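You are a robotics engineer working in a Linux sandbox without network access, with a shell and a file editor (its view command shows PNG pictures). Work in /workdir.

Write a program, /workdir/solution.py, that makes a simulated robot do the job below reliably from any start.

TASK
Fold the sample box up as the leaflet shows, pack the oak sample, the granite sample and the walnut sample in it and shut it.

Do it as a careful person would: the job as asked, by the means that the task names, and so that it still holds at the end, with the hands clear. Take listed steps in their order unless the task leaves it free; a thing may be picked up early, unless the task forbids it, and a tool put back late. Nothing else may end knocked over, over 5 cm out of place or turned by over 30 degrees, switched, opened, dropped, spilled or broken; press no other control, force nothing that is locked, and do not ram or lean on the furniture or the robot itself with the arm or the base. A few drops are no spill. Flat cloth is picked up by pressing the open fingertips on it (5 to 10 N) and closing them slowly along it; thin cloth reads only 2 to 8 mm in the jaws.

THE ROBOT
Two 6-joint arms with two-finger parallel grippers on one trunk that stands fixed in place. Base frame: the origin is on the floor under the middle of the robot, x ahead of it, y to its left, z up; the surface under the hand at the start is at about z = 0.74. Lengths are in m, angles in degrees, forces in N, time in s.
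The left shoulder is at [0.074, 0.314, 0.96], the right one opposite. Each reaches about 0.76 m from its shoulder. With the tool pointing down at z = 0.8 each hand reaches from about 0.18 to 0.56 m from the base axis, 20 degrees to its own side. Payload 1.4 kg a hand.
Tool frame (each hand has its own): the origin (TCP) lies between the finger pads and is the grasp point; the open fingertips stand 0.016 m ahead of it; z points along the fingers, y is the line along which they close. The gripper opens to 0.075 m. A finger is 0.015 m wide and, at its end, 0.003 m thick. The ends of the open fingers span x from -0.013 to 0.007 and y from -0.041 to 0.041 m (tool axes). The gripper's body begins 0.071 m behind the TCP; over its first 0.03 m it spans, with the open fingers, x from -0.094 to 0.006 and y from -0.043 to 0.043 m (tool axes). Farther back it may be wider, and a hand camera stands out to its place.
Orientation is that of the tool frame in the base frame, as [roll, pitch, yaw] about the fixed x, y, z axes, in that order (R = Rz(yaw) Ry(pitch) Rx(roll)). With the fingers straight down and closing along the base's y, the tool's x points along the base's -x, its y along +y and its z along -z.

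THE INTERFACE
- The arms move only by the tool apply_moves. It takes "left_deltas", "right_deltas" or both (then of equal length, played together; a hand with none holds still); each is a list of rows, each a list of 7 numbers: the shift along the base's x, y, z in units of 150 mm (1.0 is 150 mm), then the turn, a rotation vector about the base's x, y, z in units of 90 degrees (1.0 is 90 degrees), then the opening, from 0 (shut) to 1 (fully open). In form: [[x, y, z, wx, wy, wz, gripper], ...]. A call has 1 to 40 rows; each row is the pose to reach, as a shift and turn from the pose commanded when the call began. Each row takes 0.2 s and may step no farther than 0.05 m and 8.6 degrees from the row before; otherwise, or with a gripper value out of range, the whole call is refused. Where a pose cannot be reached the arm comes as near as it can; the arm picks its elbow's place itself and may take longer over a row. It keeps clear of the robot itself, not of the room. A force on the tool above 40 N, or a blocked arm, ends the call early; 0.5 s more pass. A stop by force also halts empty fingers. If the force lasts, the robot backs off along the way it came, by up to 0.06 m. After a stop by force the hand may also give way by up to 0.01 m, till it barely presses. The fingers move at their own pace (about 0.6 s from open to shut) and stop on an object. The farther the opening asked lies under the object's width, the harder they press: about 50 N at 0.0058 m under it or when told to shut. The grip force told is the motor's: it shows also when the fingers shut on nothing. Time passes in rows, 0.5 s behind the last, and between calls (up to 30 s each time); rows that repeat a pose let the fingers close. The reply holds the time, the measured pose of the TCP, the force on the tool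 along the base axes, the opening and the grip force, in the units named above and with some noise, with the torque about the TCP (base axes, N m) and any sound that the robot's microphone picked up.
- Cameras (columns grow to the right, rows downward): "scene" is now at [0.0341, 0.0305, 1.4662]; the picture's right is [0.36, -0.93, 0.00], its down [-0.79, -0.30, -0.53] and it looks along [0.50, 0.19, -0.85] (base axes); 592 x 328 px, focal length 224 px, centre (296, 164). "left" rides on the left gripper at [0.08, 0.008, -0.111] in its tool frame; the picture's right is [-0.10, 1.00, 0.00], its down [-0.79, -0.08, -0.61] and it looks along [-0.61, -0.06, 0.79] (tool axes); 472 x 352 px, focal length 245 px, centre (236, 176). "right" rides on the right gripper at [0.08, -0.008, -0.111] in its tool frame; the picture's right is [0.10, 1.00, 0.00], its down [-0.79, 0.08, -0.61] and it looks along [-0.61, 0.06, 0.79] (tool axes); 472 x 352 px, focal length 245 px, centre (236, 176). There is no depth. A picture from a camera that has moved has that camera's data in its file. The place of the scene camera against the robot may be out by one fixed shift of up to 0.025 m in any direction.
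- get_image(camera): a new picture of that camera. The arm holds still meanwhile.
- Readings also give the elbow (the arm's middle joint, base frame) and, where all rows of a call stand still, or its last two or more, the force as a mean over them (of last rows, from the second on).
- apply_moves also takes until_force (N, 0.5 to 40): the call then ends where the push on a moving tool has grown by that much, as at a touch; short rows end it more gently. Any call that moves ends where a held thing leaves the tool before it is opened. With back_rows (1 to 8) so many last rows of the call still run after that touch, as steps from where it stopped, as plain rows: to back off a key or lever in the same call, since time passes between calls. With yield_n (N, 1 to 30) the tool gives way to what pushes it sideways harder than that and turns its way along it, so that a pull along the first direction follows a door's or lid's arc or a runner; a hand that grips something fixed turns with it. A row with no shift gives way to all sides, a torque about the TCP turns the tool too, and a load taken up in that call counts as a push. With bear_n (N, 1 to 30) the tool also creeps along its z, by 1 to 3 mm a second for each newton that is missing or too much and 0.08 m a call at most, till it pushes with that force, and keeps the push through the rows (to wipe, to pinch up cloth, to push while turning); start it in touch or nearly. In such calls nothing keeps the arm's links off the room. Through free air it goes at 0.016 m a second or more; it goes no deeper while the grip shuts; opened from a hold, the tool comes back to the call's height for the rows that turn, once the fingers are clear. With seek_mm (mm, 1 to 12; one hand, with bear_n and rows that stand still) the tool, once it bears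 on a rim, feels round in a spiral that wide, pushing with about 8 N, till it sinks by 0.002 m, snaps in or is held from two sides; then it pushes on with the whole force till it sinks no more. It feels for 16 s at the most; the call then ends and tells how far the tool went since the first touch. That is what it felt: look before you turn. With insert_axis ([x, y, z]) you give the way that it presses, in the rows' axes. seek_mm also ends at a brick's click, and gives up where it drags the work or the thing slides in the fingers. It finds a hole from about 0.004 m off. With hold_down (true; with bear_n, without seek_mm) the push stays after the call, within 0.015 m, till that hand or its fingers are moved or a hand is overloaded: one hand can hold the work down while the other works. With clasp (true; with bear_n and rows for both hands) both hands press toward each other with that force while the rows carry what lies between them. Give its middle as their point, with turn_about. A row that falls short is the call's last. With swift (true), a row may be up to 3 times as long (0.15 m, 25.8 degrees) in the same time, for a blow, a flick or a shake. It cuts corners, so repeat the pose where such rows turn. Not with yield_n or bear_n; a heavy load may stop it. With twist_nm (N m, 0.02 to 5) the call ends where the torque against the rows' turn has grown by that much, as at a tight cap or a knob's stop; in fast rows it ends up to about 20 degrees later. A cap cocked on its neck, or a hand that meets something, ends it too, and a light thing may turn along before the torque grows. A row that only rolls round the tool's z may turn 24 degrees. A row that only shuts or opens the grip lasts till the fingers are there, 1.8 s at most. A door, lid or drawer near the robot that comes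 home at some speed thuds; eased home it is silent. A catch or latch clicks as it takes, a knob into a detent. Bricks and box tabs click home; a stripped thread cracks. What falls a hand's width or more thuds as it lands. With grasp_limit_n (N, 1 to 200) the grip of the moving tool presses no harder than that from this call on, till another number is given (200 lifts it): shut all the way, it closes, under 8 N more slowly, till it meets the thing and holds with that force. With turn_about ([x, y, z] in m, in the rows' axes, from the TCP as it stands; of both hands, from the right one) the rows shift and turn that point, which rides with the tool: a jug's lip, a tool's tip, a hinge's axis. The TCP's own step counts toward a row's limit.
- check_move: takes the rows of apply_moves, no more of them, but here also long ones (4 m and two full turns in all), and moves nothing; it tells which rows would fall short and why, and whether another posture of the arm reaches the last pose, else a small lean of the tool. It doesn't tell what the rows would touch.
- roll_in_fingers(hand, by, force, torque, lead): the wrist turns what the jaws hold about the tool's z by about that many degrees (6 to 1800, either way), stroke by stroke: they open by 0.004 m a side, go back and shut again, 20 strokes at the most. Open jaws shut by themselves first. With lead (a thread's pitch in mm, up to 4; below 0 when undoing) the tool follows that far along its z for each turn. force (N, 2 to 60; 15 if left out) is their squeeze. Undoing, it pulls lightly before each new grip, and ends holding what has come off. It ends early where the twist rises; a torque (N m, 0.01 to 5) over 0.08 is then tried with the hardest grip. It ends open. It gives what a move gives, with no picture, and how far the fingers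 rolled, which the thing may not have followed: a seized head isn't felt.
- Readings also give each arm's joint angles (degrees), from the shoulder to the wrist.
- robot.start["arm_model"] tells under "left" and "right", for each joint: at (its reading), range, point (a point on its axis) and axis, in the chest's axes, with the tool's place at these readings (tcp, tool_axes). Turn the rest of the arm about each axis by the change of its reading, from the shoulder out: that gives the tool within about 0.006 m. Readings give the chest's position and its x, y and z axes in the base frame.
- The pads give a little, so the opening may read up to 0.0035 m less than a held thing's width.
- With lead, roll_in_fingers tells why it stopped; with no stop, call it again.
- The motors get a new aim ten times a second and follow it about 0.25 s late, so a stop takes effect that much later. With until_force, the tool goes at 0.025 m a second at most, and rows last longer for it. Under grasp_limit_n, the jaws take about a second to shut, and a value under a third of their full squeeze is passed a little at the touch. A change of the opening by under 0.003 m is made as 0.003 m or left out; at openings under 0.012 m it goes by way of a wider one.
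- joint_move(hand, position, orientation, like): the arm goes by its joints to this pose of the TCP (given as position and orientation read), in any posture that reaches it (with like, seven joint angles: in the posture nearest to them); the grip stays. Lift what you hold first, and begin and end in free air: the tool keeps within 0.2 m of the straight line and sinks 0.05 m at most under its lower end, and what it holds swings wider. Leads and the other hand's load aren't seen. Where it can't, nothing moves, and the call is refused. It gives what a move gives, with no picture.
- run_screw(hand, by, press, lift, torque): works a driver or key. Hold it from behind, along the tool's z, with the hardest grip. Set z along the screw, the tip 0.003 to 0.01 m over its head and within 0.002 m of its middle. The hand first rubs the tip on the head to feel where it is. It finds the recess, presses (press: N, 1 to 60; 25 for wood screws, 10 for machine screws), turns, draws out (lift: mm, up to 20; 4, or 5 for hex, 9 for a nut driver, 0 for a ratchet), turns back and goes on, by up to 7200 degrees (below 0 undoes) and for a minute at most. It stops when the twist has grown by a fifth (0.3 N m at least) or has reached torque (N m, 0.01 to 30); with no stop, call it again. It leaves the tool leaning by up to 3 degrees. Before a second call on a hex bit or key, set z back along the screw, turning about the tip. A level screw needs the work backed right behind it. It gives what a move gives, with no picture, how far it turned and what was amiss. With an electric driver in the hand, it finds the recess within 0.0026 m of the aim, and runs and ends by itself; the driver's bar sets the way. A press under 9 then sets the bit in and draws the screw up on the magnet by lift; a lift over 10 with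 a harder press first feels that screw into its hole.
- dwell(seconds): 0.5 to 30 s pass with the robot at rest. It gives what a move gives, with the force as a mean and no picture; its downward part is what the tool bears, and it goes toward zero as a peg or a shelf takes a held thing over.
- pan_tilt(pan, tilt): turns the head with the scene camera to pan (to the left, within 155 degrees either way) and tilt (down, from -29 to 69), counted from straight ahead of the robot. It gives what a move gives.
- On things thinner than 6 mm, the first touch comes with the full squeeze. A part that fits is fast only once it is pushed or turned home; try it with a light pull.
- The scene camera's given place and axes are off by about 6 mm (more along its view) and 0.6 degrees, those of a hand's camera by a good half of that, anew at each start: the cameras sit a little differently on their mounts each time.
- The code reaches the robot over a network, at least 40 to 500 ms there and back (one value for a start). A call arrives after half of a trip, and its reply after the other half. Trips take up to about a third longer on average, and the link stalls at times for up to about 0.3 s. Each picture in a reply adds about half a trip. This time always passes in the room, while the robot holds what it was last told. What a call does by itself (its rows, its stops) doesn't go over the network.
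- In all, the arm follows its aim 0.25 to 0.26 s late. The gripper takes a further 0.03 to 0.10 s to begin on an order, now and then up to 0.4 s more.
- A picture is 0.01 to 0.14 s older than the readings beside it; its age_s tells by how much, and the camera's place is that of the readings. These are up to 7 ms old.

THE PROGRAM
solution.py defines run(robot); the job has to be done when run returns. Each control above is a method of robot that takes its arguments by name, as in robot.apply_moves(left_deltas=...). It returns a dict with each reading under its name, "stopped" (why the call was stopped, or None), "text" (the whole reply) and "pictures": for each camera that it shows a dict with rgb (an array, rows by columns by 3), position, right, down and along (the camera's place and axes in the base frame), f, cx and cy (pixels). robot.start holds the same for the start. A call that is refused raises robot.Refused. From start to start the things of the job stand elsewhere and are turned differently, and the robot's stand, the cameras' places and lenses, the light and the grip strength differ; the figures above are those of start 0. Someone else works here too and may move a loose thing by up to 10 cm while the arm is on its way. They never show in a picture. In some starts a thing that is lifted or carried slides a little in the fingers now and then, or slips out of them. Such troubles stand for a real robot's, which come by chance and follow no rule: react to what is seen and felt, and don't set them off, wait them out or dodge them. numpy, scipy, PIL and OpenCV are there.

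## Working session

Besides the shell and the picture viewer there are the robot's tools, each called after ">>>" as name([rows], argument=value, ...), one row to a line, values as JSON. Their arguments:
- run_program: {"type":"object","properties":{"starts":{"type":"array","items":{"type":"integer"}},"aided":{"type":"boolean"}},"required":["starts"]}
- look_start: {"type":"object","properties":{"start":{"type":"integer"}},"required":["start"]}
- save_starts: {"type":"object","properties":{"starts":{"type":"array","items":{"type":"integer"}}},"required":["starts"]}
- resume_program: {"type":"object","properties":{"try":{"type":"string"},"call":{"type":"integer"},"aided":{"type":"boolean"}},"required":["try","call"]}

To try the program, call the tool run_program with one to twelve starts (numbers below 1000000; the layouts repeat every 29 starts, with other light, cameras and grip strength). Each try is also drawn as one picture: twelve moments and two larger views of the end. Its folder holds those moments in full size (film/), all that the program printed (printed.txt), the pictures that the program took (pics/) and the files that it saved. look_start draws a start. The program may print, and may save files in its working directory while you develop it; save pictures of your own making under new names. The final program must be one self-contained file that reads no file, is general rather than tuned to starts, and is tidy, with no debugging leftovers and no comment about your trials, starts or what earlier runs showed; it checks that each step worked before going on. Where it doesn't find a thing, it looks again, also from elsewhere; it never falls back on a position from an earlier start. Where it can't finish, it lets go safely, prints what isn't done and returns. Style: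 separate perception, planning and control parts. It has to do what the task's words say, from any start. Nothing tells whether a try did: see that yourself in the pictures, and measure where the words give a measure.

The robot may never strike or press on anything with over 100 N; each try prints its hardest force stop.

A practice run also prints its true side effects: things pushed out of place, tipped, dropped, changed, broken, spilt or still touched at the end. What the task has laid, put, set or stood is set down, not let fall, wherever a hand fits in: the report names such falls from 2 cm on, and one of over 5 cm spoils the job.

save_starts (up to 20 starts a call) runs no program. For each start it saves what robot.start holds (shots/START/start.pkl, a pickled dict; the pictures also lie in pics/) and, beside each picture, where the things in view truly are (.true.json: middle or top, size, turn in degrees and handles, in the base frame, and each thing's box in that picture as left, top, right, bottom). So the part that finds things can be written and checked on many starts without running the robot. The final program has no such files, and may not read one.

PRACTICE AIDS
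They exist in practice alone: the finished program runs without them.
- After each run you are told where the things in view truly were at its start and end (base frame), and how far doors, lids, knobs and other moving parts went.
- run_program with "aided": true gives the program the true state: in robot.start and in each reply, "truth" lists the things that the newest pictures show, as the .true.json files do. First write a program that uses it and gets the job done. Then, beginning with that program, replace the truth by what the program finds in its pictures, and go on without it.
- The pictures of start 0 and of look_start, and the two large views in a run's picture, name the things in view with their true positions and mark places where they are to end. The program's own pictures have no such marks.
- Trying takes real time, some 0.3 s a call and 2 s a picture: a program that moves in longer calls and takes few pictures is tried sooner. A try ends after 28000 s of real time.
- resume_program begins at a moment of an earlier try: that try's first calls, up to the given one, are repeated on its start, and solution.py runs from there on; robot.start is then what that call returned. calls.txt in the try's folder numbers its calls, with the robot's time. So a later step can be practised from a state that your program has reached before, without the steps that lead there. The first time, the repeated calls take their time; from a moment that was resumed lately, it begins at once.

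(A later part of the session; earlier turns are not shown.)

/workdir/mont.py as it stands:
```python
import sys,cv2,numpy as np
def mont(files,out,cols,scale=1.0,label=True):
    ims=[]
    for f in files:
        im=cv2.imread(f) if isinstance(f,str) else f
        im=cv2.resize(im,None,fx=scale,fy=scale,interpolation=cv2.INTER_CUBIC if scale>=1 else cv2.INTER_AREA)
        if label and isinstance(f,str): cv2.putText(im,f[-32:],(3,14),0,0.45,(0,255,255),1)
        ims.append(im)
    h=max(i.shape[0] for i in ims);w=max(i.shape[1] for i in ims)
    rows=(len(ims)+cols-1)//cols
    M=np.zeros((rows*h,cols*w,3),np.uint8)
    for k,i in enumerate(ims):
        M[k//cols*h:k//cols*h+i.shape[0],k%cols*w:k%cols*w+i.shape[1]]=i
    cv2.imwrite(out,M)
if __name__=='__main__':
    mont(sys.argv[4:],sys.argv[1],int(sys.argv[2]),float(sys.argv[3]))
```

View /workdir/v/b.png

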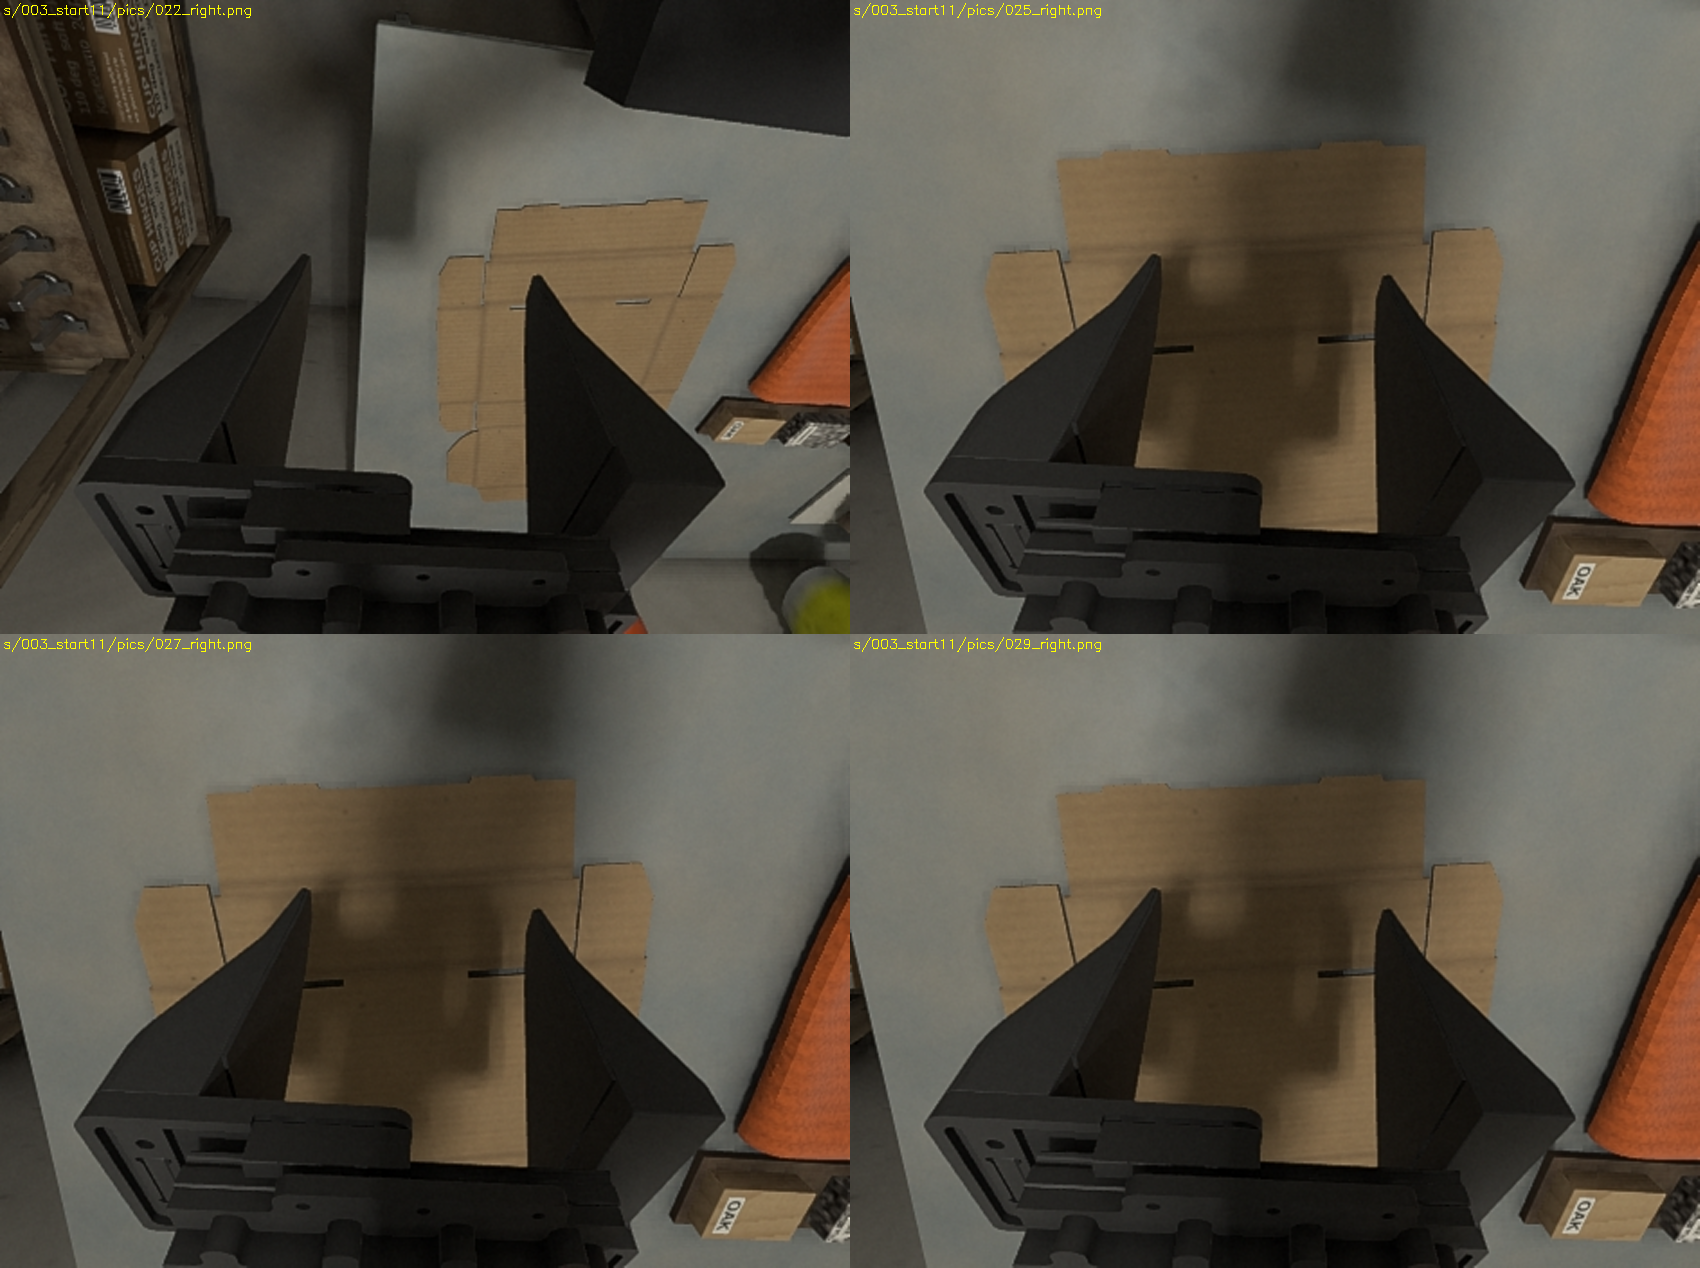

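View /workdir/v/a.png

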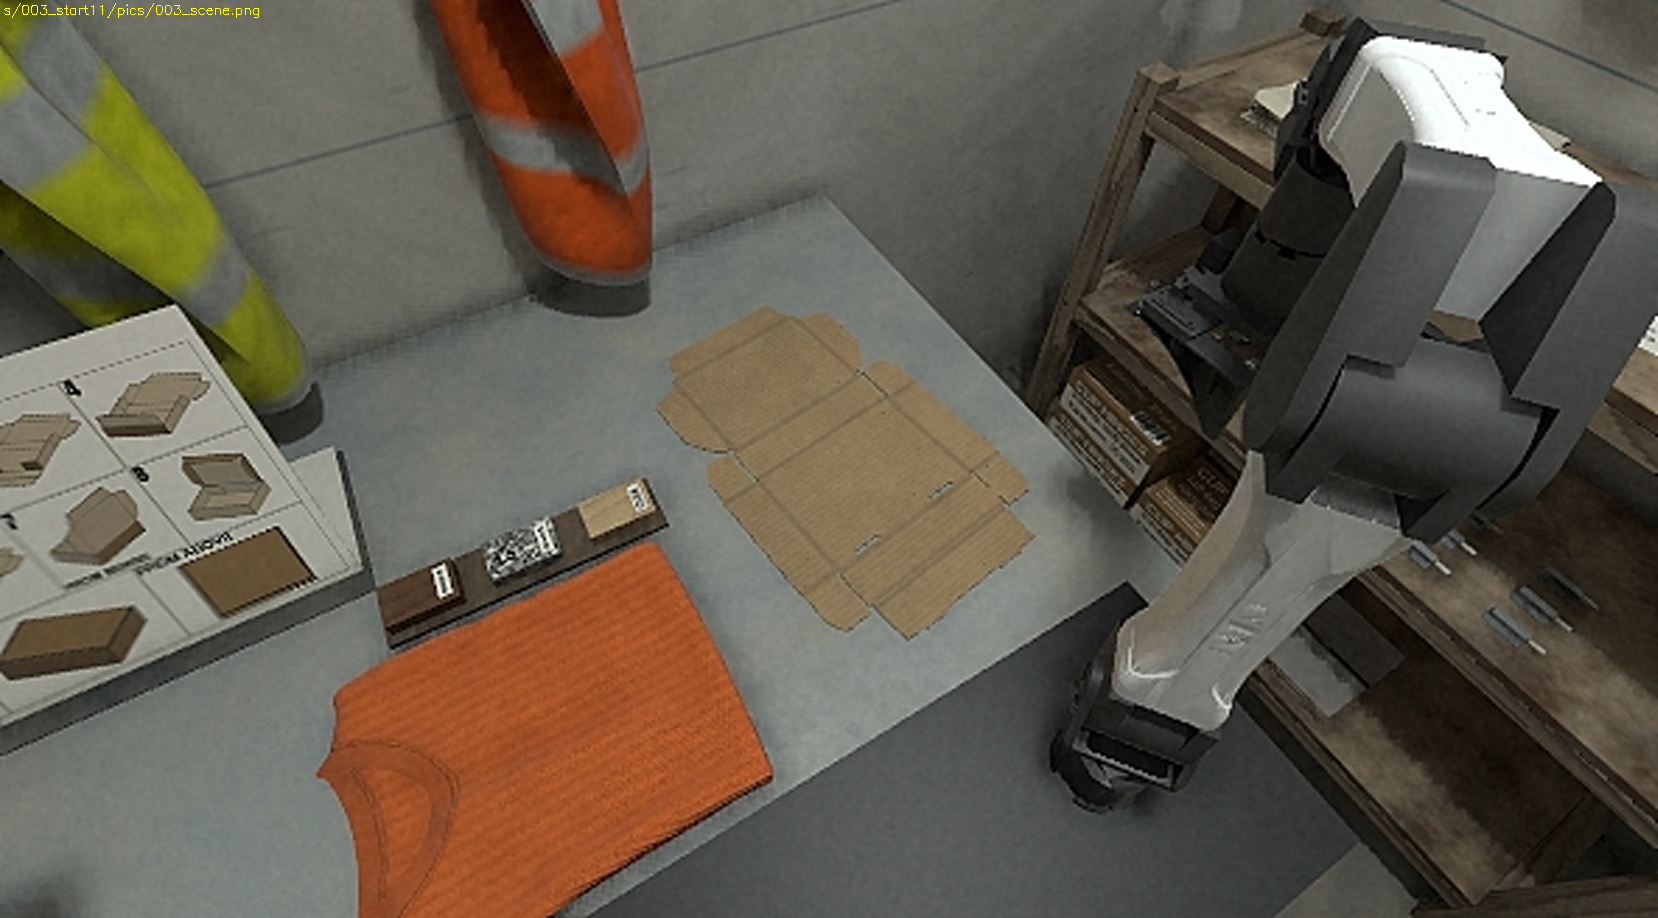

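```bash
cd /workdir; cat > solution.py <<'E'
import numpy as np
from scipy.spatial.transform import Rotation as Rot
def run(robot):
    def jm(h,p,o):
        try:
            r=robot.joint_move(hand=h,position=list(p),orientation=list(o))
            print(r[h+'_position'],r[h+'_orientation'],r['stopped'])
        except robot.Refused as e: print('refused',e)
    def ori(z,x):
        z=np.array(z,float);z/=np.linalg.norm(z);x=np.array(x,float);x-=x@z*z;x/=np.linalg.norm(x)
        return Rot.from_matrix(np.c_[x,np.cross(z,x),z]).as_euler('xyz',degrees=True)
    robot.apply_moves(left_deltas=[[0,0,0,0,0,0,0]])
    for x,z in [(0.625,0.955),(0.60,0.895),(0.575,0.84)]:
      for y in [0.55,0.45,0.35,0.25]:
        jm('left',[x,y,z],ori([0.75,0,-0.66],[-1,0,0]))
        robot.get_image(camera='left')
E
```

```text
(no output)
```

>>> run_program(starts=[11])

```text
start 11: the program ran to its end; ended at 23 s after 25 calls; force stops 0; side effects: none; picture: runs/004_start11/film.png
truly, at the start (base frame, m): sample box middle [0.44, -0.333, 0.741], turned -81.0 degrees; oak sample middle [0.531, -0.064, 0.758], turned -2.0 degrees; sample box inside top [0.441, -0.333, 0.743], turned -81.0 degrees; granite sample middle [0.534, 0.042, 0.758], turned -2.0 degrees; walnut sample middle [0.537, 0.148, 0.758], turned -2.0 degrees; sample box left front ear middle [0.319, -0.224, 0.741], turned to -0.0 degrees (shut 90.0, open 0.0); sample box wall top middle [0.312, -0.352, 0.741], turned to -0.0 degrees (shut 90.0, open 0.0); sample box inner wall middle [0.285, -0.356, 0.741], turned to -0.0 degrees (shut 90.0, open 0.0); sample box front wall middle [0.34, -0.348, 0.741], turned to -0.0 degrees (shut 90.0, open 0.0); sample box left side middle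 [0.421, -0.208, 0.741], turned to 0.0 degrees (shut 90.0, open 0.0); sample box right front ear middle [0.357, -0.473, 0.741], turned to -0.0 degrees (shut 90.0, open 0.0); sample box left back ear middle [0.52, -0.193, 0.741], turned to 0.0 degrees (shut 90.0, open 0.0); sample box back wall middle [0.54, -0.318, 0.741], turned to -0.0 degrees (shut 90.0, open 0.0); sample box right side middle [0.459, -0.458, 0.741], turned to 0.0 degrees (shut 90.0, open 0.0); orange work t-shirt middle [0.337, 0.073, 0.751], its own corners (two of the hem, then the upper outer ends) [[0.292, 0.23, 0.749], [0.384, 0.23, 0.75], [0.437, 0.128, 0.75], [0.236, 0.128, 0.75]], the middle of its top edge [0.337, 0.256, 0.742], 28% lying open; sample box leaflet middle [0.704, 0.41, 0.875], turned -90.0 degrees
truly, at the end (base frame, m): sample box middle [0.44, -0.333, 0.741], turned -81.0 degrees; oak sample middle [0.531, -0.064, 0.758], turned -2.0 degrees; sample box inside top [0.441, -0.333, 0.743], turned -81.0 degrees; granite sample middle [0.534, 0.042, 0.758], turned -2.0 degrees; walnut sample middle [0.537, 0.148, 0.758], turned -2.0 degrees; sample box leaflet middle [0.704, 0.41, 0.875], turned -90.0 degrees; sample board middle [0.534, 0.042, 0.744], turned -2.0 degrees; sample box left front ear middle [0.319, -0.224, 0.741], turned to -0.0 degrees (shut 90.0, open 0.0); sample box wall top middle [0.312, -0.352, 0.741], turned to -0.0 degrees (shut 90.0, open 0.0); sample box inner wall middle [0.285, -0.356, 0.741], turned to -0.0 degrees (shut 90.0, open 0.0); sample box front wall middle [0.34, -0.348, 0.741], turned to -0.0 degrees (shut 90.0, open 0.0); orange work t-shirt middle [0.337, 0.073, 0.751], its own corners (two of the hem, then the upper outer ends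) [[0.292, 0.23, 0.749], [0.384, 0.23, 0.75], [0.437, 0.128, 0.75], [0.236, 0.128, 0.75]], the middle of its top edge [0.337, 0.256, 0.742], 28% lying open; sample box left side middle [0.421, -0.208, 0.741], turned to 0.0 degrees (shut 90.0, open 0.0); sample box right front ear middle [0.357, -0.473, 0.741], turned to -0.0 degrees (shut 90.0, open 0.0); sample box left back ear middle [0.52, -0.193, 0.741], turned to 0.0 degrees (shut 90.0, open 0.0); sample box back wall middle [0.54, -0.318, 0.741], turned to -0.0 degrees (shut 90.0, open 0.0)
truly, parts that move: sample box left front ear turns from 90 (shut) to 0 (open) degrees: -0 at the start, -0 to -0 on the way, -0 at the end; sample box wall top turns from 90 (shut) to 0 (open) degrees: -0 at the start, -0 to -0 on the way, -0 at the end; sample box inner wall turns from 90 (shut) to 0 (open) degrees: -0 at the start, -0 to -0 on the way, -0 at the end; sample box front wall turns from 90 (shut) to 0 (open) degrees: -0 at the start, -0 to -0 on the way, -0 at the end; sample box left side turns from 90 (shut) to 0 (open) degrees: 0 at the start, 0 to 0 on the way, 0 at the end; sample box right front ear turns from 90 (shut) to 0 (open) degrees: -0 at the start, -0 to -0 on the way, -0 at the end; sample box left back ear turns from 90 (shut) to 0 (open) degrees: 0 at the start, 0 to 0 on the way, 0 at the end; sample box back wall turns from 90 (shut) to 0 (open) degrees: -0 at the start, -0 to -0 on the way, -0 at the end
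[0.6216, 0.5456, 0.9579] [-179.6, 48.0, -179.5] None
[0.6263, 0.4507, 0.9494] [-179.7, 48.1, 179.9] None
[0.6259, 0.3485, 0.9483] [-179.9, 47.6, 179.5] None
[0.6247, 0.2485, 0.9468] [179.8, 47.5, 179.3] None
[0.5952, 0.5573, 0.8984] [179.7, 48.7, -179.0] None
[0.6007, 0.4498, 0.8897] [-179.5, 48.0, 179.9] None
[0.6001, 0.35, 0.8887] [-179.7, 47.8, 179.6] None
[0.599, 0.2489, 0.8882] [-180.0, 47.7, 179.3] None
[0.5724, 0.5553, 0.8454] [179.0, 49.1, -179.9] None
[0.5751, 0.45, 0.8339] [-179.5, 48.0, 179.8] None
[0.5751, 0.3497, 0.8337] [-179.8, 47.9, 179.5] None
[0.5743, 0.2499, 0.8332] [179.9, 47.9, 179.4] None
```

```bash
cd /workdir; python3 - <<'E'
import glob,cv2
from mont import mont
fs=sorted(glob.glob('runs/004_start11/pics/*_left.png'))[1:]
ims=[cv2.imread(f)[::-1,::-1][110:].copy() for f in fs]
ims=[cv2.convertScaleAbs(i,alpha=1.5) for i in ims]
mont(ims[:4],'v/a.png',2,2.0);mont(ims[4:8],'v/b.png',2,2.0);mont(ims[8:],'v/c.png',2,2.0)
E
```

```text
(no output)
```

View /workdir/v/a.png

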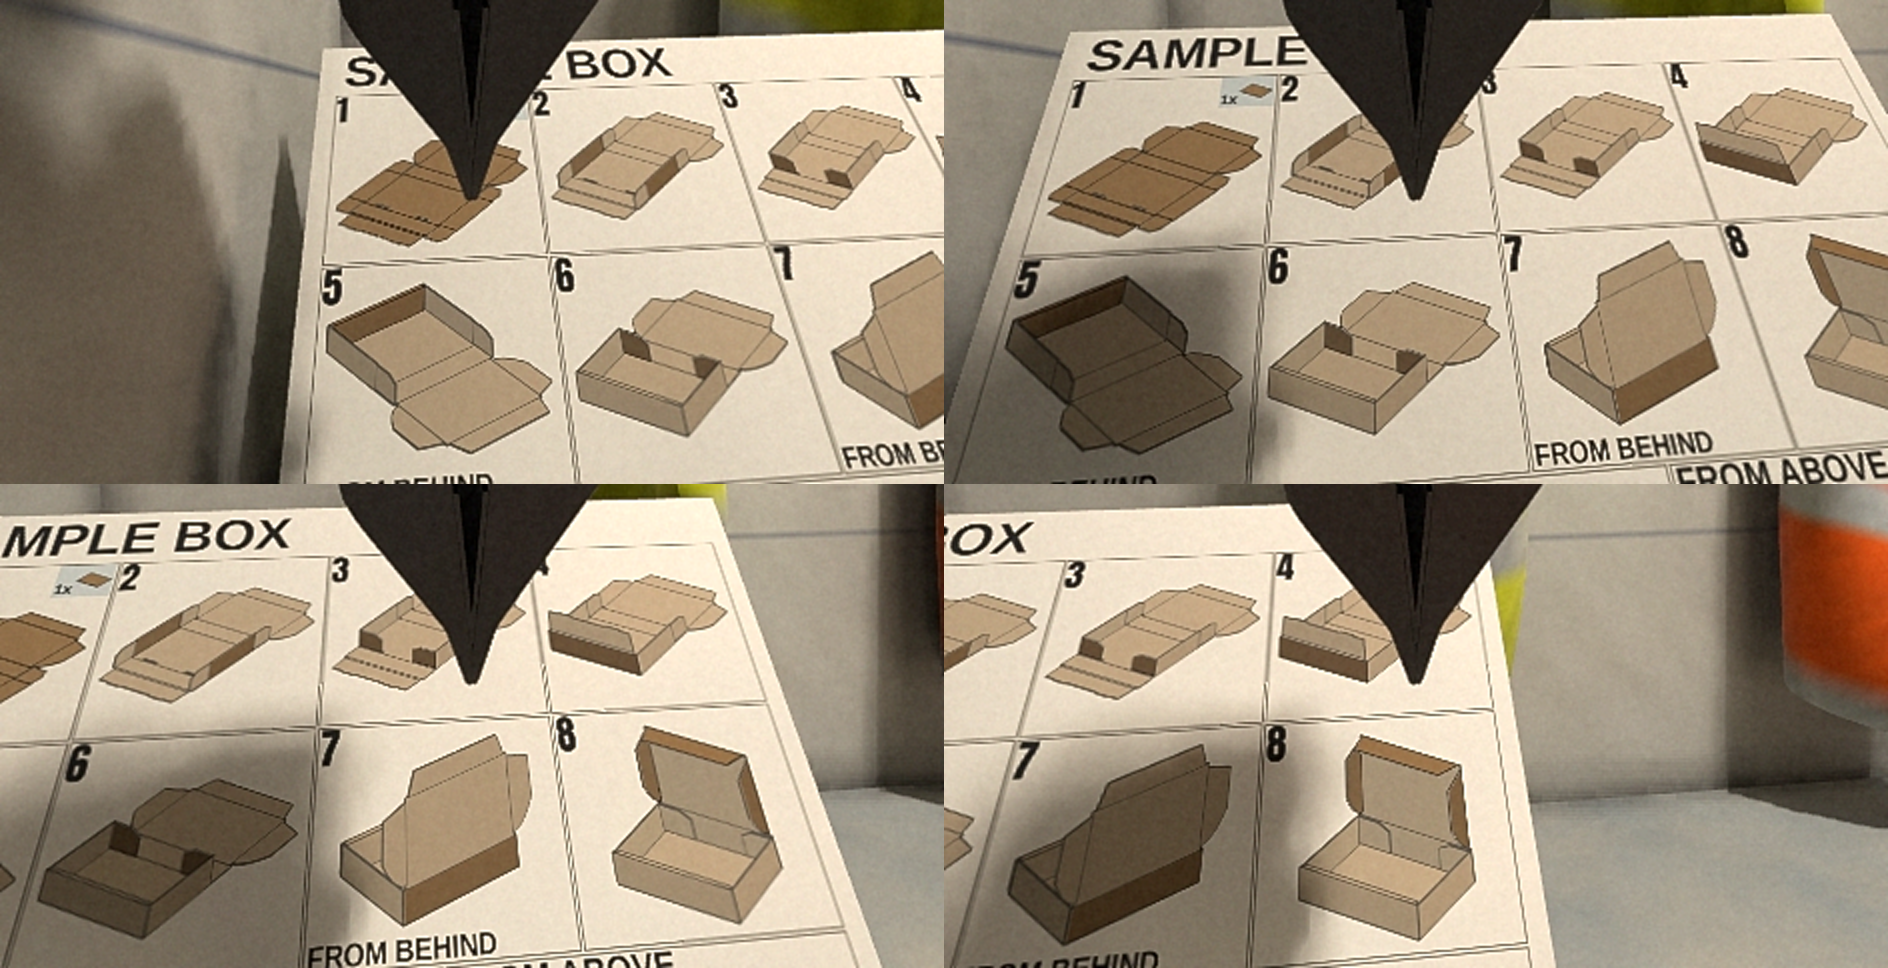

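View /workdir/v/b.png

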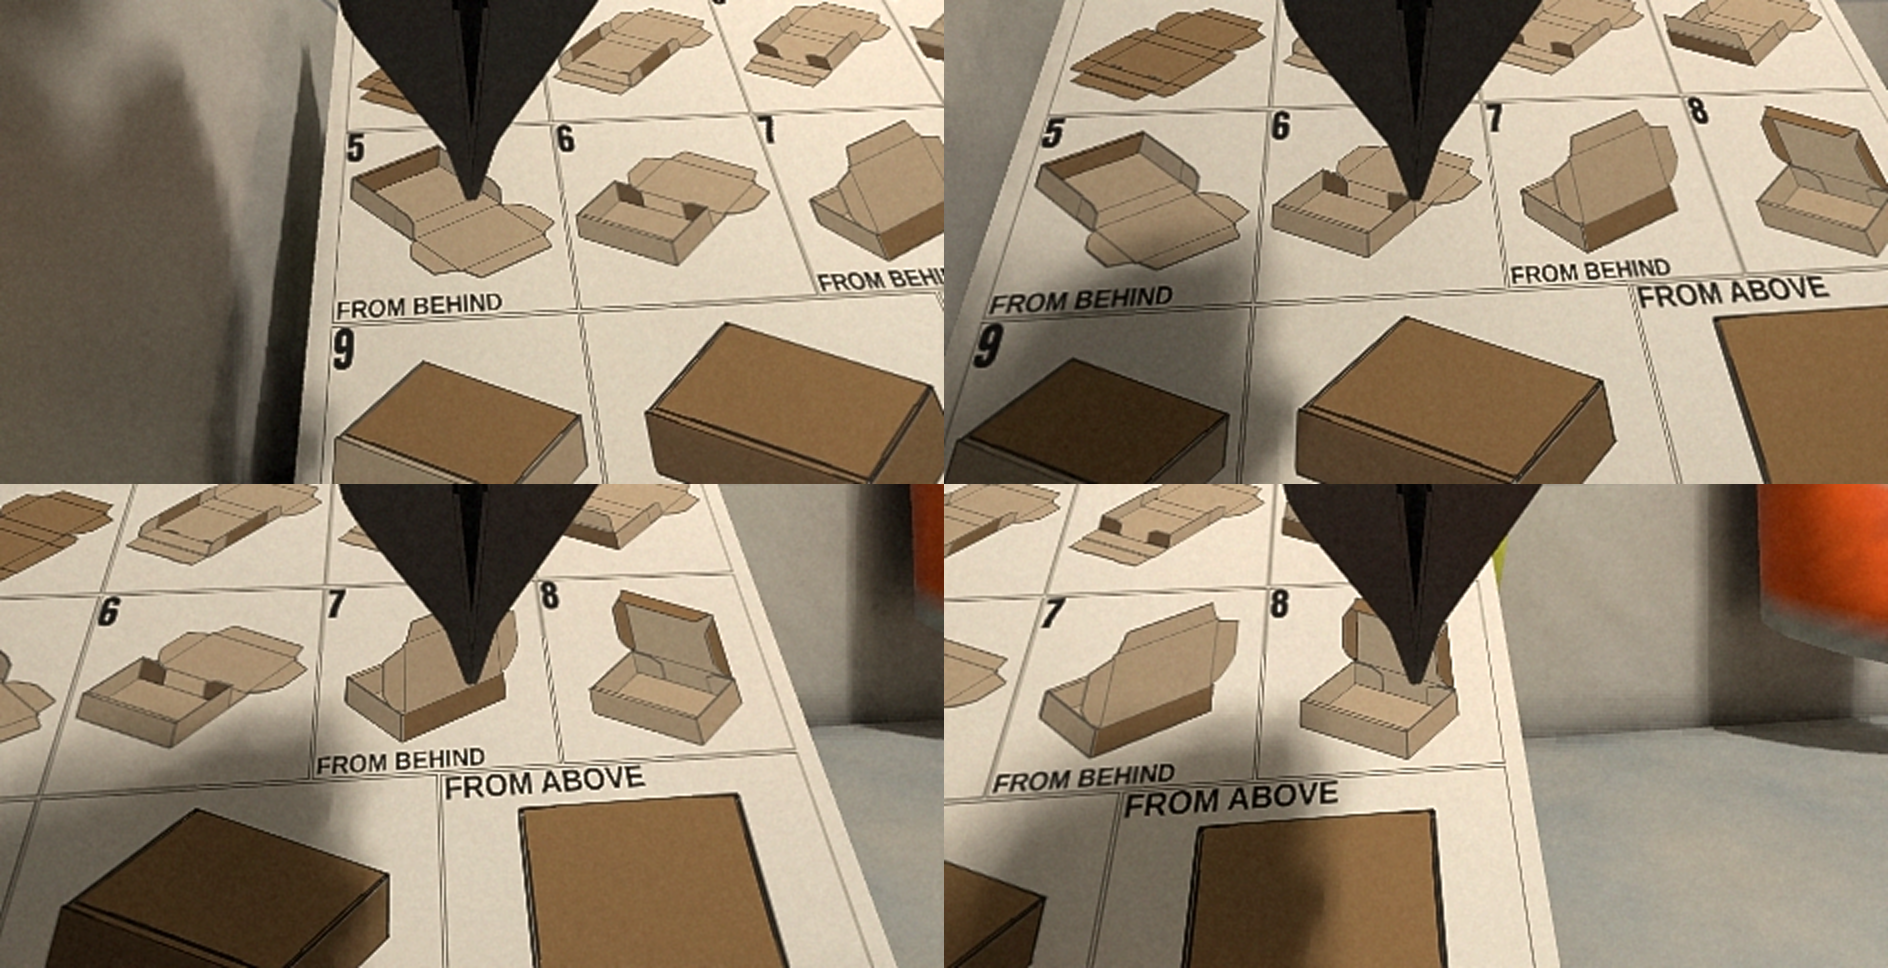

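```bash
cd /workdir; python3 - <<'E'
import json,glob,numpy as np,collections
D=collections.defaultdict(list)
for s in range(29):
    T={}
    for f in glob.glob(f'shots/{s}/pics/*.true.json'):
        for t in json.load(open(f))['things']: T[t['name']]=t
    b=T['sample box']
    c=np.array(b['centre'])
    # yaw from pivots
    try:
        a=np.array(T['sample box left side']['centre'])-np.array(T['sample box right side']['centre'])
    except KeyError: continue
    yaw=np.arctan2(a[1],a[0])-np.pi/2
    R=np.array([[np.cos(yaw),np.sin(yaw),0],[-np.sin(yaw),np.cos(yaw),0],[0,0,1]])
    for n,t in T.items():
        if n.startswith('sample box ') and 'pivot' in t:
            D[n].append(np.r_[R@(np.array(t['centre'])-c),R@(np.array(t['pivot'])-c),R@(np.array(t.get('handles',[c])[0])-c)])
    D['z'].append(np.r_[c,c,c])
np.set_printoptions(precision=1,suppress=True,linewidth=150)
for n,v in D.items(): print(n.ljust(30),len(v),np.mean(v,0)*1000)
E
python3 - <<'E'
import json,cv2,numpy as np
def ortho(f,c,yaw,z=0.743,S=3000,ext=(-0.22,0.34,-0.19,0.19)):
    cam=json.load(open(f+'.json'));im=cv2.imread(f+'.png')
    u=np.arange(ext[0],ext[1],1/S);v=np.arange(ext[3],ext[2],-1/S)
    U,V=np.meshgrid(u,v);y=np.radians(yaw)
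    P=np.stack([c[0]+U*np.cos(y)-V*np.sin(y),c[1]+U*np.sin(y)+V*np.cos(y),U*0+z],-1)-cam['position']
    d=P@cam['along'];mx=cam['cx']+cam['f']*(P@cam['right'])/d-.5;my=cam['cy']+cam['f']*(P@cam['down'])/d-.5
    o=cv2.remap(im,mx.astype('f4'),my.astype('f4'),cv2.INTER_CUBIC)
    for a in np.arange(-0.2,0.35,0.05):
        x=int((a-ext[0])*S);cv2.line(o,(x,0),(x,15),(0,255,255),1);cv2.putText(o,'%d'%round(a*1000),(x,28),0,.5,(0,255,255))
    for a in np.arange(-0.15,0.16,0.05):
        x=int((ext[3]-a)*S);cv2.line(o,(0,x),(15,x),(0,255,255),1);cv2.putText(o,'%d'%round(a*1000),(15,x),0,.5,(0,255,255))
    return o
cv2.imwrite('/workdir/v/a.png',ortho('/workdir/runs/003_start11/pics/003_scene',(0.44,-0.333),8.7))
E
```

```text
sample box wall top            29 [-129.3    0.     0.  -125.6   -0.     0.     0.     0.     0. ]
sample box inner wall          29 [-156.5   -0.     0.1 -132.4    0.     0.  -172.7   -0.1    0.1]
sample box front wall          29 [-101.2   -0.1    0.   -76.6   -0.1    0.     0.     0.     0. ]
sample box left front ear      29 [-102.5  126.     0.2  -73.2  126.7    0.1 -125.2  116.     0.3]
sample box right front ear     29 [-102.6 -126.1    0.   -73.3 -126.8    0.  -125.3 -121.8    0. ]
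sample box left side           29 [  0.  126.2   0.1   0.  101.5   0.1   0.    0.    0. ]
sample box right side          29 [   0.  -126.2    0.    -0.  -101.6    0.     0.     0.     0. ]
sample box back wall           29 [101.3  -0.1  -0.   76.5  -0.   -0.    0.    0.    0. ]
sample box left back ear       28 [100.8 126.    0.1  73.2 126.6   0.1 121.6 116.1   0.1]
sample box right back ear      23 [ 100.7 -126.    -0.    73.3 -126.8   -0.   121.8 -121.9   -0. ]
z                              29 [ 416.8 -245.   741.1  416.8 -245.   741.1  416.8 -245.   741.1]
sample box lid                 7 [197.   -0.1   0.  125.4  -0.   -0.1   0.    0.    0. ]
sample box left lid wing       2 [200.4 115.9   0.  197.5  97.1   0.  211.4 130.    0. ]
```

View /workdir/v/a.png

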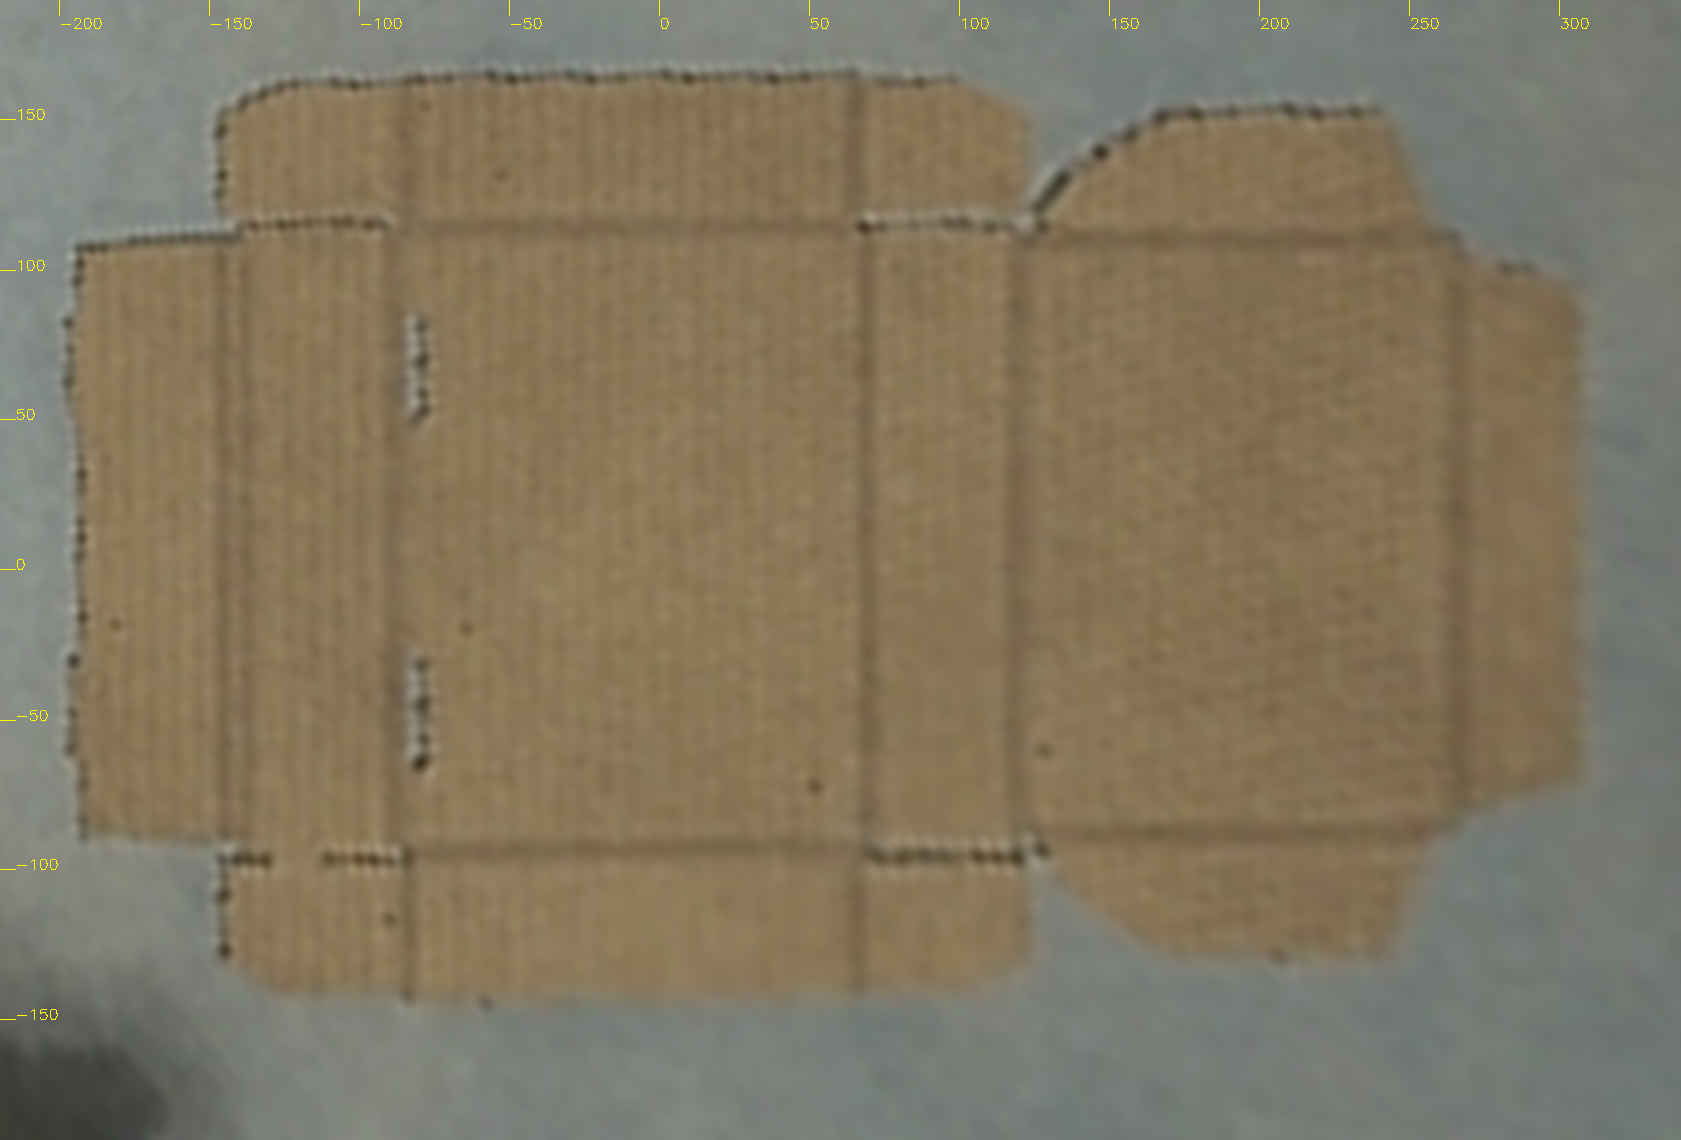

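```bash
mkdir -p /workdir/src /workdir/exp; cd /workdir; cat > src/base.py <<'E'
import numpy as np, cv2, pickle
from scipy.spatial.transform import Rotation as Rot
np.set_printoptions(precision=4,suppress=True,linewidth=160)
def unit(v):
    v=np.asarray(v,float); return v/np.linalg.norm(v)
def rot(axis,deg):
    return Rot.from_rotvec(unit(axis)*np.radians(deg)).as_matrix()
def frame(z,x=None,y=None):
    z=unit(z)
    if x is not None:
        x=np.asarray(x,float); x=unit(x-x@z*z); return np.c_[x,np.cross(z,x),z]
    y=np.asarray(y,float); y=unit(y-y@z*z); return np.c_[np.cross(y,z),y,z]
def rpy(R): return Rot.from_matrix(R).as_euler('xyz',degrees=True)
def from_rpy(a): return Rot.from_euler('xyz',a,degrees=True).as_matrix()
def rotvec(R): return Rot.from_matrix(R).as_rotvec()
def from_rotvec(v): return Rot.from_rotvec(v).as_matrix()
JOINTS=[0,1,3,4,5,6]
class Kin:
    def __init__(s,model,chest=(0,0,0.96)):
        s.at=np.array(model['at'])[JOINTS]; s.range=np.array(model['range'])[JOINTS]
        s.point=np.array(model['point'])[JOINTS]+chest; s.axis=np.array([unit(a) for a in np.array(model['axis'])[JOINTS]])
        s.tcp=np.array(model['tcp'])+chest
        s.R=Rot.from_matrix(np.array(model['tool_axes']).T).as_matrix()
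    def fk(s,q):
        R=np.eye(3);t=np.zeros(3);pts=[];axs=[]
        Rs=Rot.from_rotvec(s.axis*np.radians(q-s.at)[:,None]).as_matrix()
        for i in range(6):
            pts.append(R@s.point[i]+t);axs.append(R@s.axis[i])
            t=t+R@(s.point[i]-Rs[i]@s.point[i]);R=R@Rs[i]
        return R@s.tcp+t,R@s.R,np.array(pts),np.array(axs)
    def ik(s,p,R,q,n=40):
        q=np.array(q,float)
        for _ in range(n):
            p1,R1,pts,axs=s.fk(q)
            e=np.r_[p-p1,0.2*rotvec(R@R1.T)]
            if np.linalg.norm(e)<2e-4: break
            J=np.r_[np.cross(axs,p1-pts).T,0.2*axs.T]
            d=np.degrees(np.linalg.solve(J.T@J+1e-4*np.eye(6),J.T@e))
            d*=min(1,20/max(np.abs(d).max(),1e-9))
            q=np.clip(q+d,s.range[:,0],s.range[:,1])
        return q,np.linalg.norm(e)
E
cat > exp/e1.py <<'E'
def run(robot):
    def jm(h,p,R):
        try:
            r=robot.joint_move(hand=h,position=list(p),orientation=list(rpy(R)))
            print(r[h+'_position'],r[h+'_orientation'],r['stopped'],r[h+'_joint angles'])
        except robot.Refused as e: print('refused',e)
    D=[0,0,-1]
    jm('left',[0.3,0.3,0.95],frame(D,[-1,0,0]))
    robot.apply_moves(left_deltas=[[0,0,0,0,0,0,0]])
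    robot.pan_tilt(pan=0,tilt=55)
    for g in (1,0):
      for k,yaw in enumerate([0,90,-90,45] if g else [0,90,-90]):
        jm('right',[0.38,-0.1,0.90],rot([0,0,1],yaw+(30 if yaw==-90 else 0)*0)@frame(D,[-1,0,0]))
        if k==0:
            robot.apply_moves(right_deltas=[[0,0,0,0,0,0,g]])
            jm('left',[0.38,0.02,1.04],frame([0,-1,-0.25],[0,0,-1]))
        robot.get_image(camera='left')
E
cat > mk.sh <<'E'
#!/bin/bash
cd /workdir; cat "$@" > solution.py; python3 -m py_compile solution.py
E
chmod +x mk.sh; ./mk.sh src/base.py exp/e1.py
python3 - <<'E'
exec(open('/workdir/src/base.py').read())
d=pickle.load(open('/workdir/shots/11/start.pkl','rb'))
for h,tests in (('left',[([0.38,0.02,1.04],frame([0,-1,-0.25],[0,0,-1]))]),('right',[([0.38,-0.1,0.90],rot([0,0,1],y)@frame([0,0,-1],[-1,0,0])) for y in (0,90,-90,45)])):
    K=Kin(d['arm_model'][h])
    print(K.fk(K.at)[:2])
    for p,R in tests: print(h,K.ik(np.array(p),R,K.at,200))
d0=pickle.load(open('/workdir/shots/0/start.pkl','rb'))
K0=Kin(d0['arm_model']['right']);print(K0.fk(K.at)[:2])
print(K0.fk(np.array([0,0,90,0,90,0.])))
E
```

```text
(array([0.2992, 0.3975, 0.9517]), array([[-0.9999, -0.0046, -0.009 ],
       [-0.0047,  1.    ,  0.0081],
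       [ 0.0089,  0.0081, -0.9999]]))
left (array([ 22.0242,   4.0094, 113.355 ,   6.3254,  25.9203, -30.9423]), np.float64(1.3955751432535974e-05))
(array([ 0.2958, -0.2602,  1.0155]), array([[-1.    , -0.0018,  0.0031],
       [-0.0018,  1.    ,  0.0087],
       [-0.0031,  0.0087, -1.    ]]))
right (array([28.8017, 33.6155, 79.162 , 67.2249, 89.9999, 28.7939]), np.float64(5.782312468903212e-06))
right (array([ 37.3238,  30.6139,  83.8604,  65.528 ,  90.0006, -52.6827]), np.float64(3.445907772050743e-05))
right (array([ 25.9992,  20.5987,  98.5221,  60.8828,  89.9998, 115.9913]), np.float64(3.660269474176491e-06))
right (array([ 33.3611,  34.7953,  77.2801,  67.9259,  89.9996, -11.6469]), np.float64(1.1518312411245037e-05))
(array([ 0.2957, -0.2602,  1.0155]), array([[-1.    , -0.0019,  0.003 ],
       [-0.0019,  1.    ,  0.0087],
       [-0.003 ,  0.0087, -1.    ]]))
(array([ 0.5654, -0.3001,  1.24  ]), array([[-0.0001,  0.0001,  1.    ],
       [-0.    ,  1.    , -0.0001],
       [-1.    , -0.    , -0.0001]]), array([[ 0.06  , -0.3   ,  0.9191],
       [ 0.08  , -0.2999,  0.96  ],
       [ 0.08  , -0.2999,  1.224 ],
       [ 0.325 , -0.3   ,  1.284 ],
       [ 0.3991, -0.3   ,  1.3235],
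       [ 0.4343, -0.3001,  1.284 ]]), array([[ 0.    ,  0.    ,  1.    ],
       [ 0.0001,  1.    ,  0.    ],
       [ 0.0001,  1.    ,  0.    ],
       [ 0.0001,  1.    ,  0.    ],
       [-0.0001,  0.    , -1.    ],
       [ 1.    , -0.0001, -0.0001]]))
```

>>> run_program(starts=[11])

```text
start 11: the program ran to its end; ended at 25 s after 21 calls; force stops 0; side effects: none; picture: runs/005_start11/film.png
truly, at the start (base frame, m): sample box middle [0.44, -0.333, 0.741], turned -81.0 degrees; oak sample middle [0.531, -0.064, 0.758], turned -2.0 degrees; sample box inside top [0.441, -0.333, 0.743], turned -81.0 degrees; granite sample middle [0.534, 0.042, 0.758], turned -2.0 degrees; walnut sample middle [0.537, 0.148, 0.758], turned -2.0 degrees; sample box left front ear middle [0.319, -0.224, 0.741], turned to -0.0 degrees (shut 90.0, open 0.0); sample box wall top middle [0.312, -0.352, 0.741], turned to -0.0 degrees (shut 90.0, open 0.0); sample box inner wall middle [0.285, -0.356, 0.741], turned to -0.0 degrees (shut 90.0, open 0.0); sample box front wall middle [0.34, -0.348, 0.741], turned to -0.0 degrees (shut 90.0, open 0.0); sample box left side middle [0.421, -0.208, 0.741], turned to 0.0 degrees (shut 90.0, open 0.0); sample box right front ear middle [0.357, -0.473, 0.741], turned to -0.0 degrees (shut 90.0, open 0.0); sample box left back ear middle [0.52, -0.193, 0.741], turned to 0.0 degrees (shut 90.0, open 0.0); sample box back wall middle [0.54, -0.318, 0.741], turned to -0.0 degrees (shut 90.0, open 0.0); sample box right side middle [0.459, -0.458, 0.741], turned to 0.0 degrees (shut 90.0, open 0.0); orange work t-shirt middle [0.337, 0.073, 0.751], its own corners (two of the hem, then the upper outer ends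) [[0.292, 0.23, 0.749], [0.384, 0.23, 0.75], [0.437, 0.128, 0.75], [0.236, 0.128, 0.75]], the middle of its top edge [0.337, 0.256, 0.742], 28% lying open; sample box leaflet middle [0.704, 0.41, 0.875], turned -90.0 degrees
truly, at the end (base frame, m): sample box middle [0.44, -0.333, 0.741], turned -81.0 degrees; oak sample middle [0.531, -0.064, 0.758], turned -2.0 degrees; sample box inside top [0.441, -0.333, 0.743], turned -81.0 degrees; granite sample middle [0.534, 0.042, 0.758], turned -2.0 degrees; walnut sample middle [0.537, 0.148, 0.758], turned -2.0 degrees; sample box left side middle [0.421, -0.208, 0.741], turned to 0.0 degrees (shut 90.0, open 0.0); sample box left front ear middle [0.319, -0.224, 0.741], turned to -0.0 degrees (shut 90.0, open 0.0); sample box left back ear middle [0.52, -0.193, 0.741], turned to 0.0 degrees (shut 90.0, open 0.0); orange work t-shirt middle [0.337, 0.073, 0.751], its own corners (two of the hem, then the upper outer ends) [[0.292, 0.23, 0.749], [0.384, 0.23, 0.75], [0.437, 0.128, 0.75], [0.236, 0.128, 0.75]], the middle of its top edge [0.337, 0.256, 0.742], 28% lying open; sample board middle [0.534, 0.042, 0.744], turned -2.0 degrees; sample box front wall middle [0.34, -0.348, 0.741], turned to -0.0 degrees (shut 90.0, open 0.0); sample box left lid wing middle [0.62, -0.188, 0.741], turned to 0.0 degrees (shut 90.0, open 0.0); sample box wall top middle [0.312, -0.352, 0.741], turned to -0.0 degrees (shut 90.0, open 0.0); sample box back wall middle [0.54, -0.318, 0.741], turned to -0.0 degrees (shut 90.0, open 0.0); sample box inner wall middle [0.285, -0.356, 0.741], turned to -0.0 degrees (shut 90.0, open 0.0); sample box lid middle [0.635, -0.303, 0.741], turned to 0.0 degrees (shut 90.0, open 0.0)
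truly, parts that move: sample box left front ear turns from 90 (shut) to 0 (open) degrees: -0 at the start, -0 to -0 on the way, -0 at the end; sample box wall top turns from 90 (shut) to 0 (open) degrees: -0 at the start, -0 to -0 on the way, -0 at the end; sample box inner wall turns from 90 (shut) to 0 (open) degrees: -0 at the start, -0 to -0 on the way, -0 at the end; sample box front wall turns from 90 (shut) to 0 (open) degrees: -0 at the start, -0 to -0 on the way, -0 at the end; sample box left side turns from 90 (shut) to 0 (open) degrees: 0 at the start, 0 to 0 on the way, 0 at the end; sample box right front ear turns from 90 (shut) to 0 (open) degrees: -0 at the start, -0 to -0 on the way, -0 at the end; sample box left back ear turns from 90 (shut) to 0 (open) degrees: 0 at the start, 0 to 0 on the way, 0 at the end; sample box back wall turns from 90 (shut) to 0 (open) degrees: -0 at the start, -0 to -0 on the way, -0 at the end
[0.3017, 0.3024, 0.95] [179.7, -0.2, 179.6] None [-0.3, 3.6, 0.0, 107.8, 68.9, 90.3, -0.6]
[0.3789, -0.1015, 0.902] [179.6, 0.0, -179.8] None [28.6, 32.9, 0.0, 79.8, 67.1, 89.7, 28.4]
[0.3826, 0.022, 1.043] [-178.4, 75.8, 92.6] None [21.7, 3.7, 0.0, 113.1, 6.4, 26.6, -29.9]
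[0.3798, -0.101, 0.8959] [179.1, -0.1, -90.9] None [37.0, 31.6, 0.0, 83.4, 65.9, 89.5, -52.1]
[0.3786, -0.098, 0.8971] [-179.3, 0.1, 90.6] None [26.3, 21.4, 0.0, 98.1, 61.2, 89.8, 115.6]
[0.379, -0.1006, 0.9016] [179.9, 0.5, -135.6] None [33.2, 34.0, 0.0, 78.1, 67.4, 89.8, -11.2]
[0.3791, -0.0982, 0.8966] [180.0, -0.4, -179.3] None [29.1, 34.1, 0.0, 79.2, 67.0, 89.8, 28.4]
[0.3814, 0.0211, 1.0423] [-180.0, 75.8, 90.7] None [21.9, 3.7, 0.0, 113.2, 6.4, 26.5, -30.4]
[0.3807, -0.1008, 0.8964] [179.3, -0.3, -90.7] None [37.1, 31.6, 0.0, 83.2, 65.9, 89.8, -52.2]
[0.3789, -0.0984, 0.8968] [-179.3, 0.3, 90.6] None [26.2, 21.5, 0.0, 98.0, 61.3, 89.9, 115.6]
```

```bash
cd /workdir; R=$(ls -d runs/* | tail -1); python3 - <<E
import glob,cv2
from mont import mont
fs=sorted(glob.glob('$R/pics/*_left.png'))[1:]
ims=[cv2.imread(f)[::-1,::-1][130:].copy() for f in fs]
import numpy as np
ims=[(255*(i/255.)**0.55).astype('u1') for i in ims]
mont(ims,'v/a.png',2,1.9)
E
```

```text
(no output)
```

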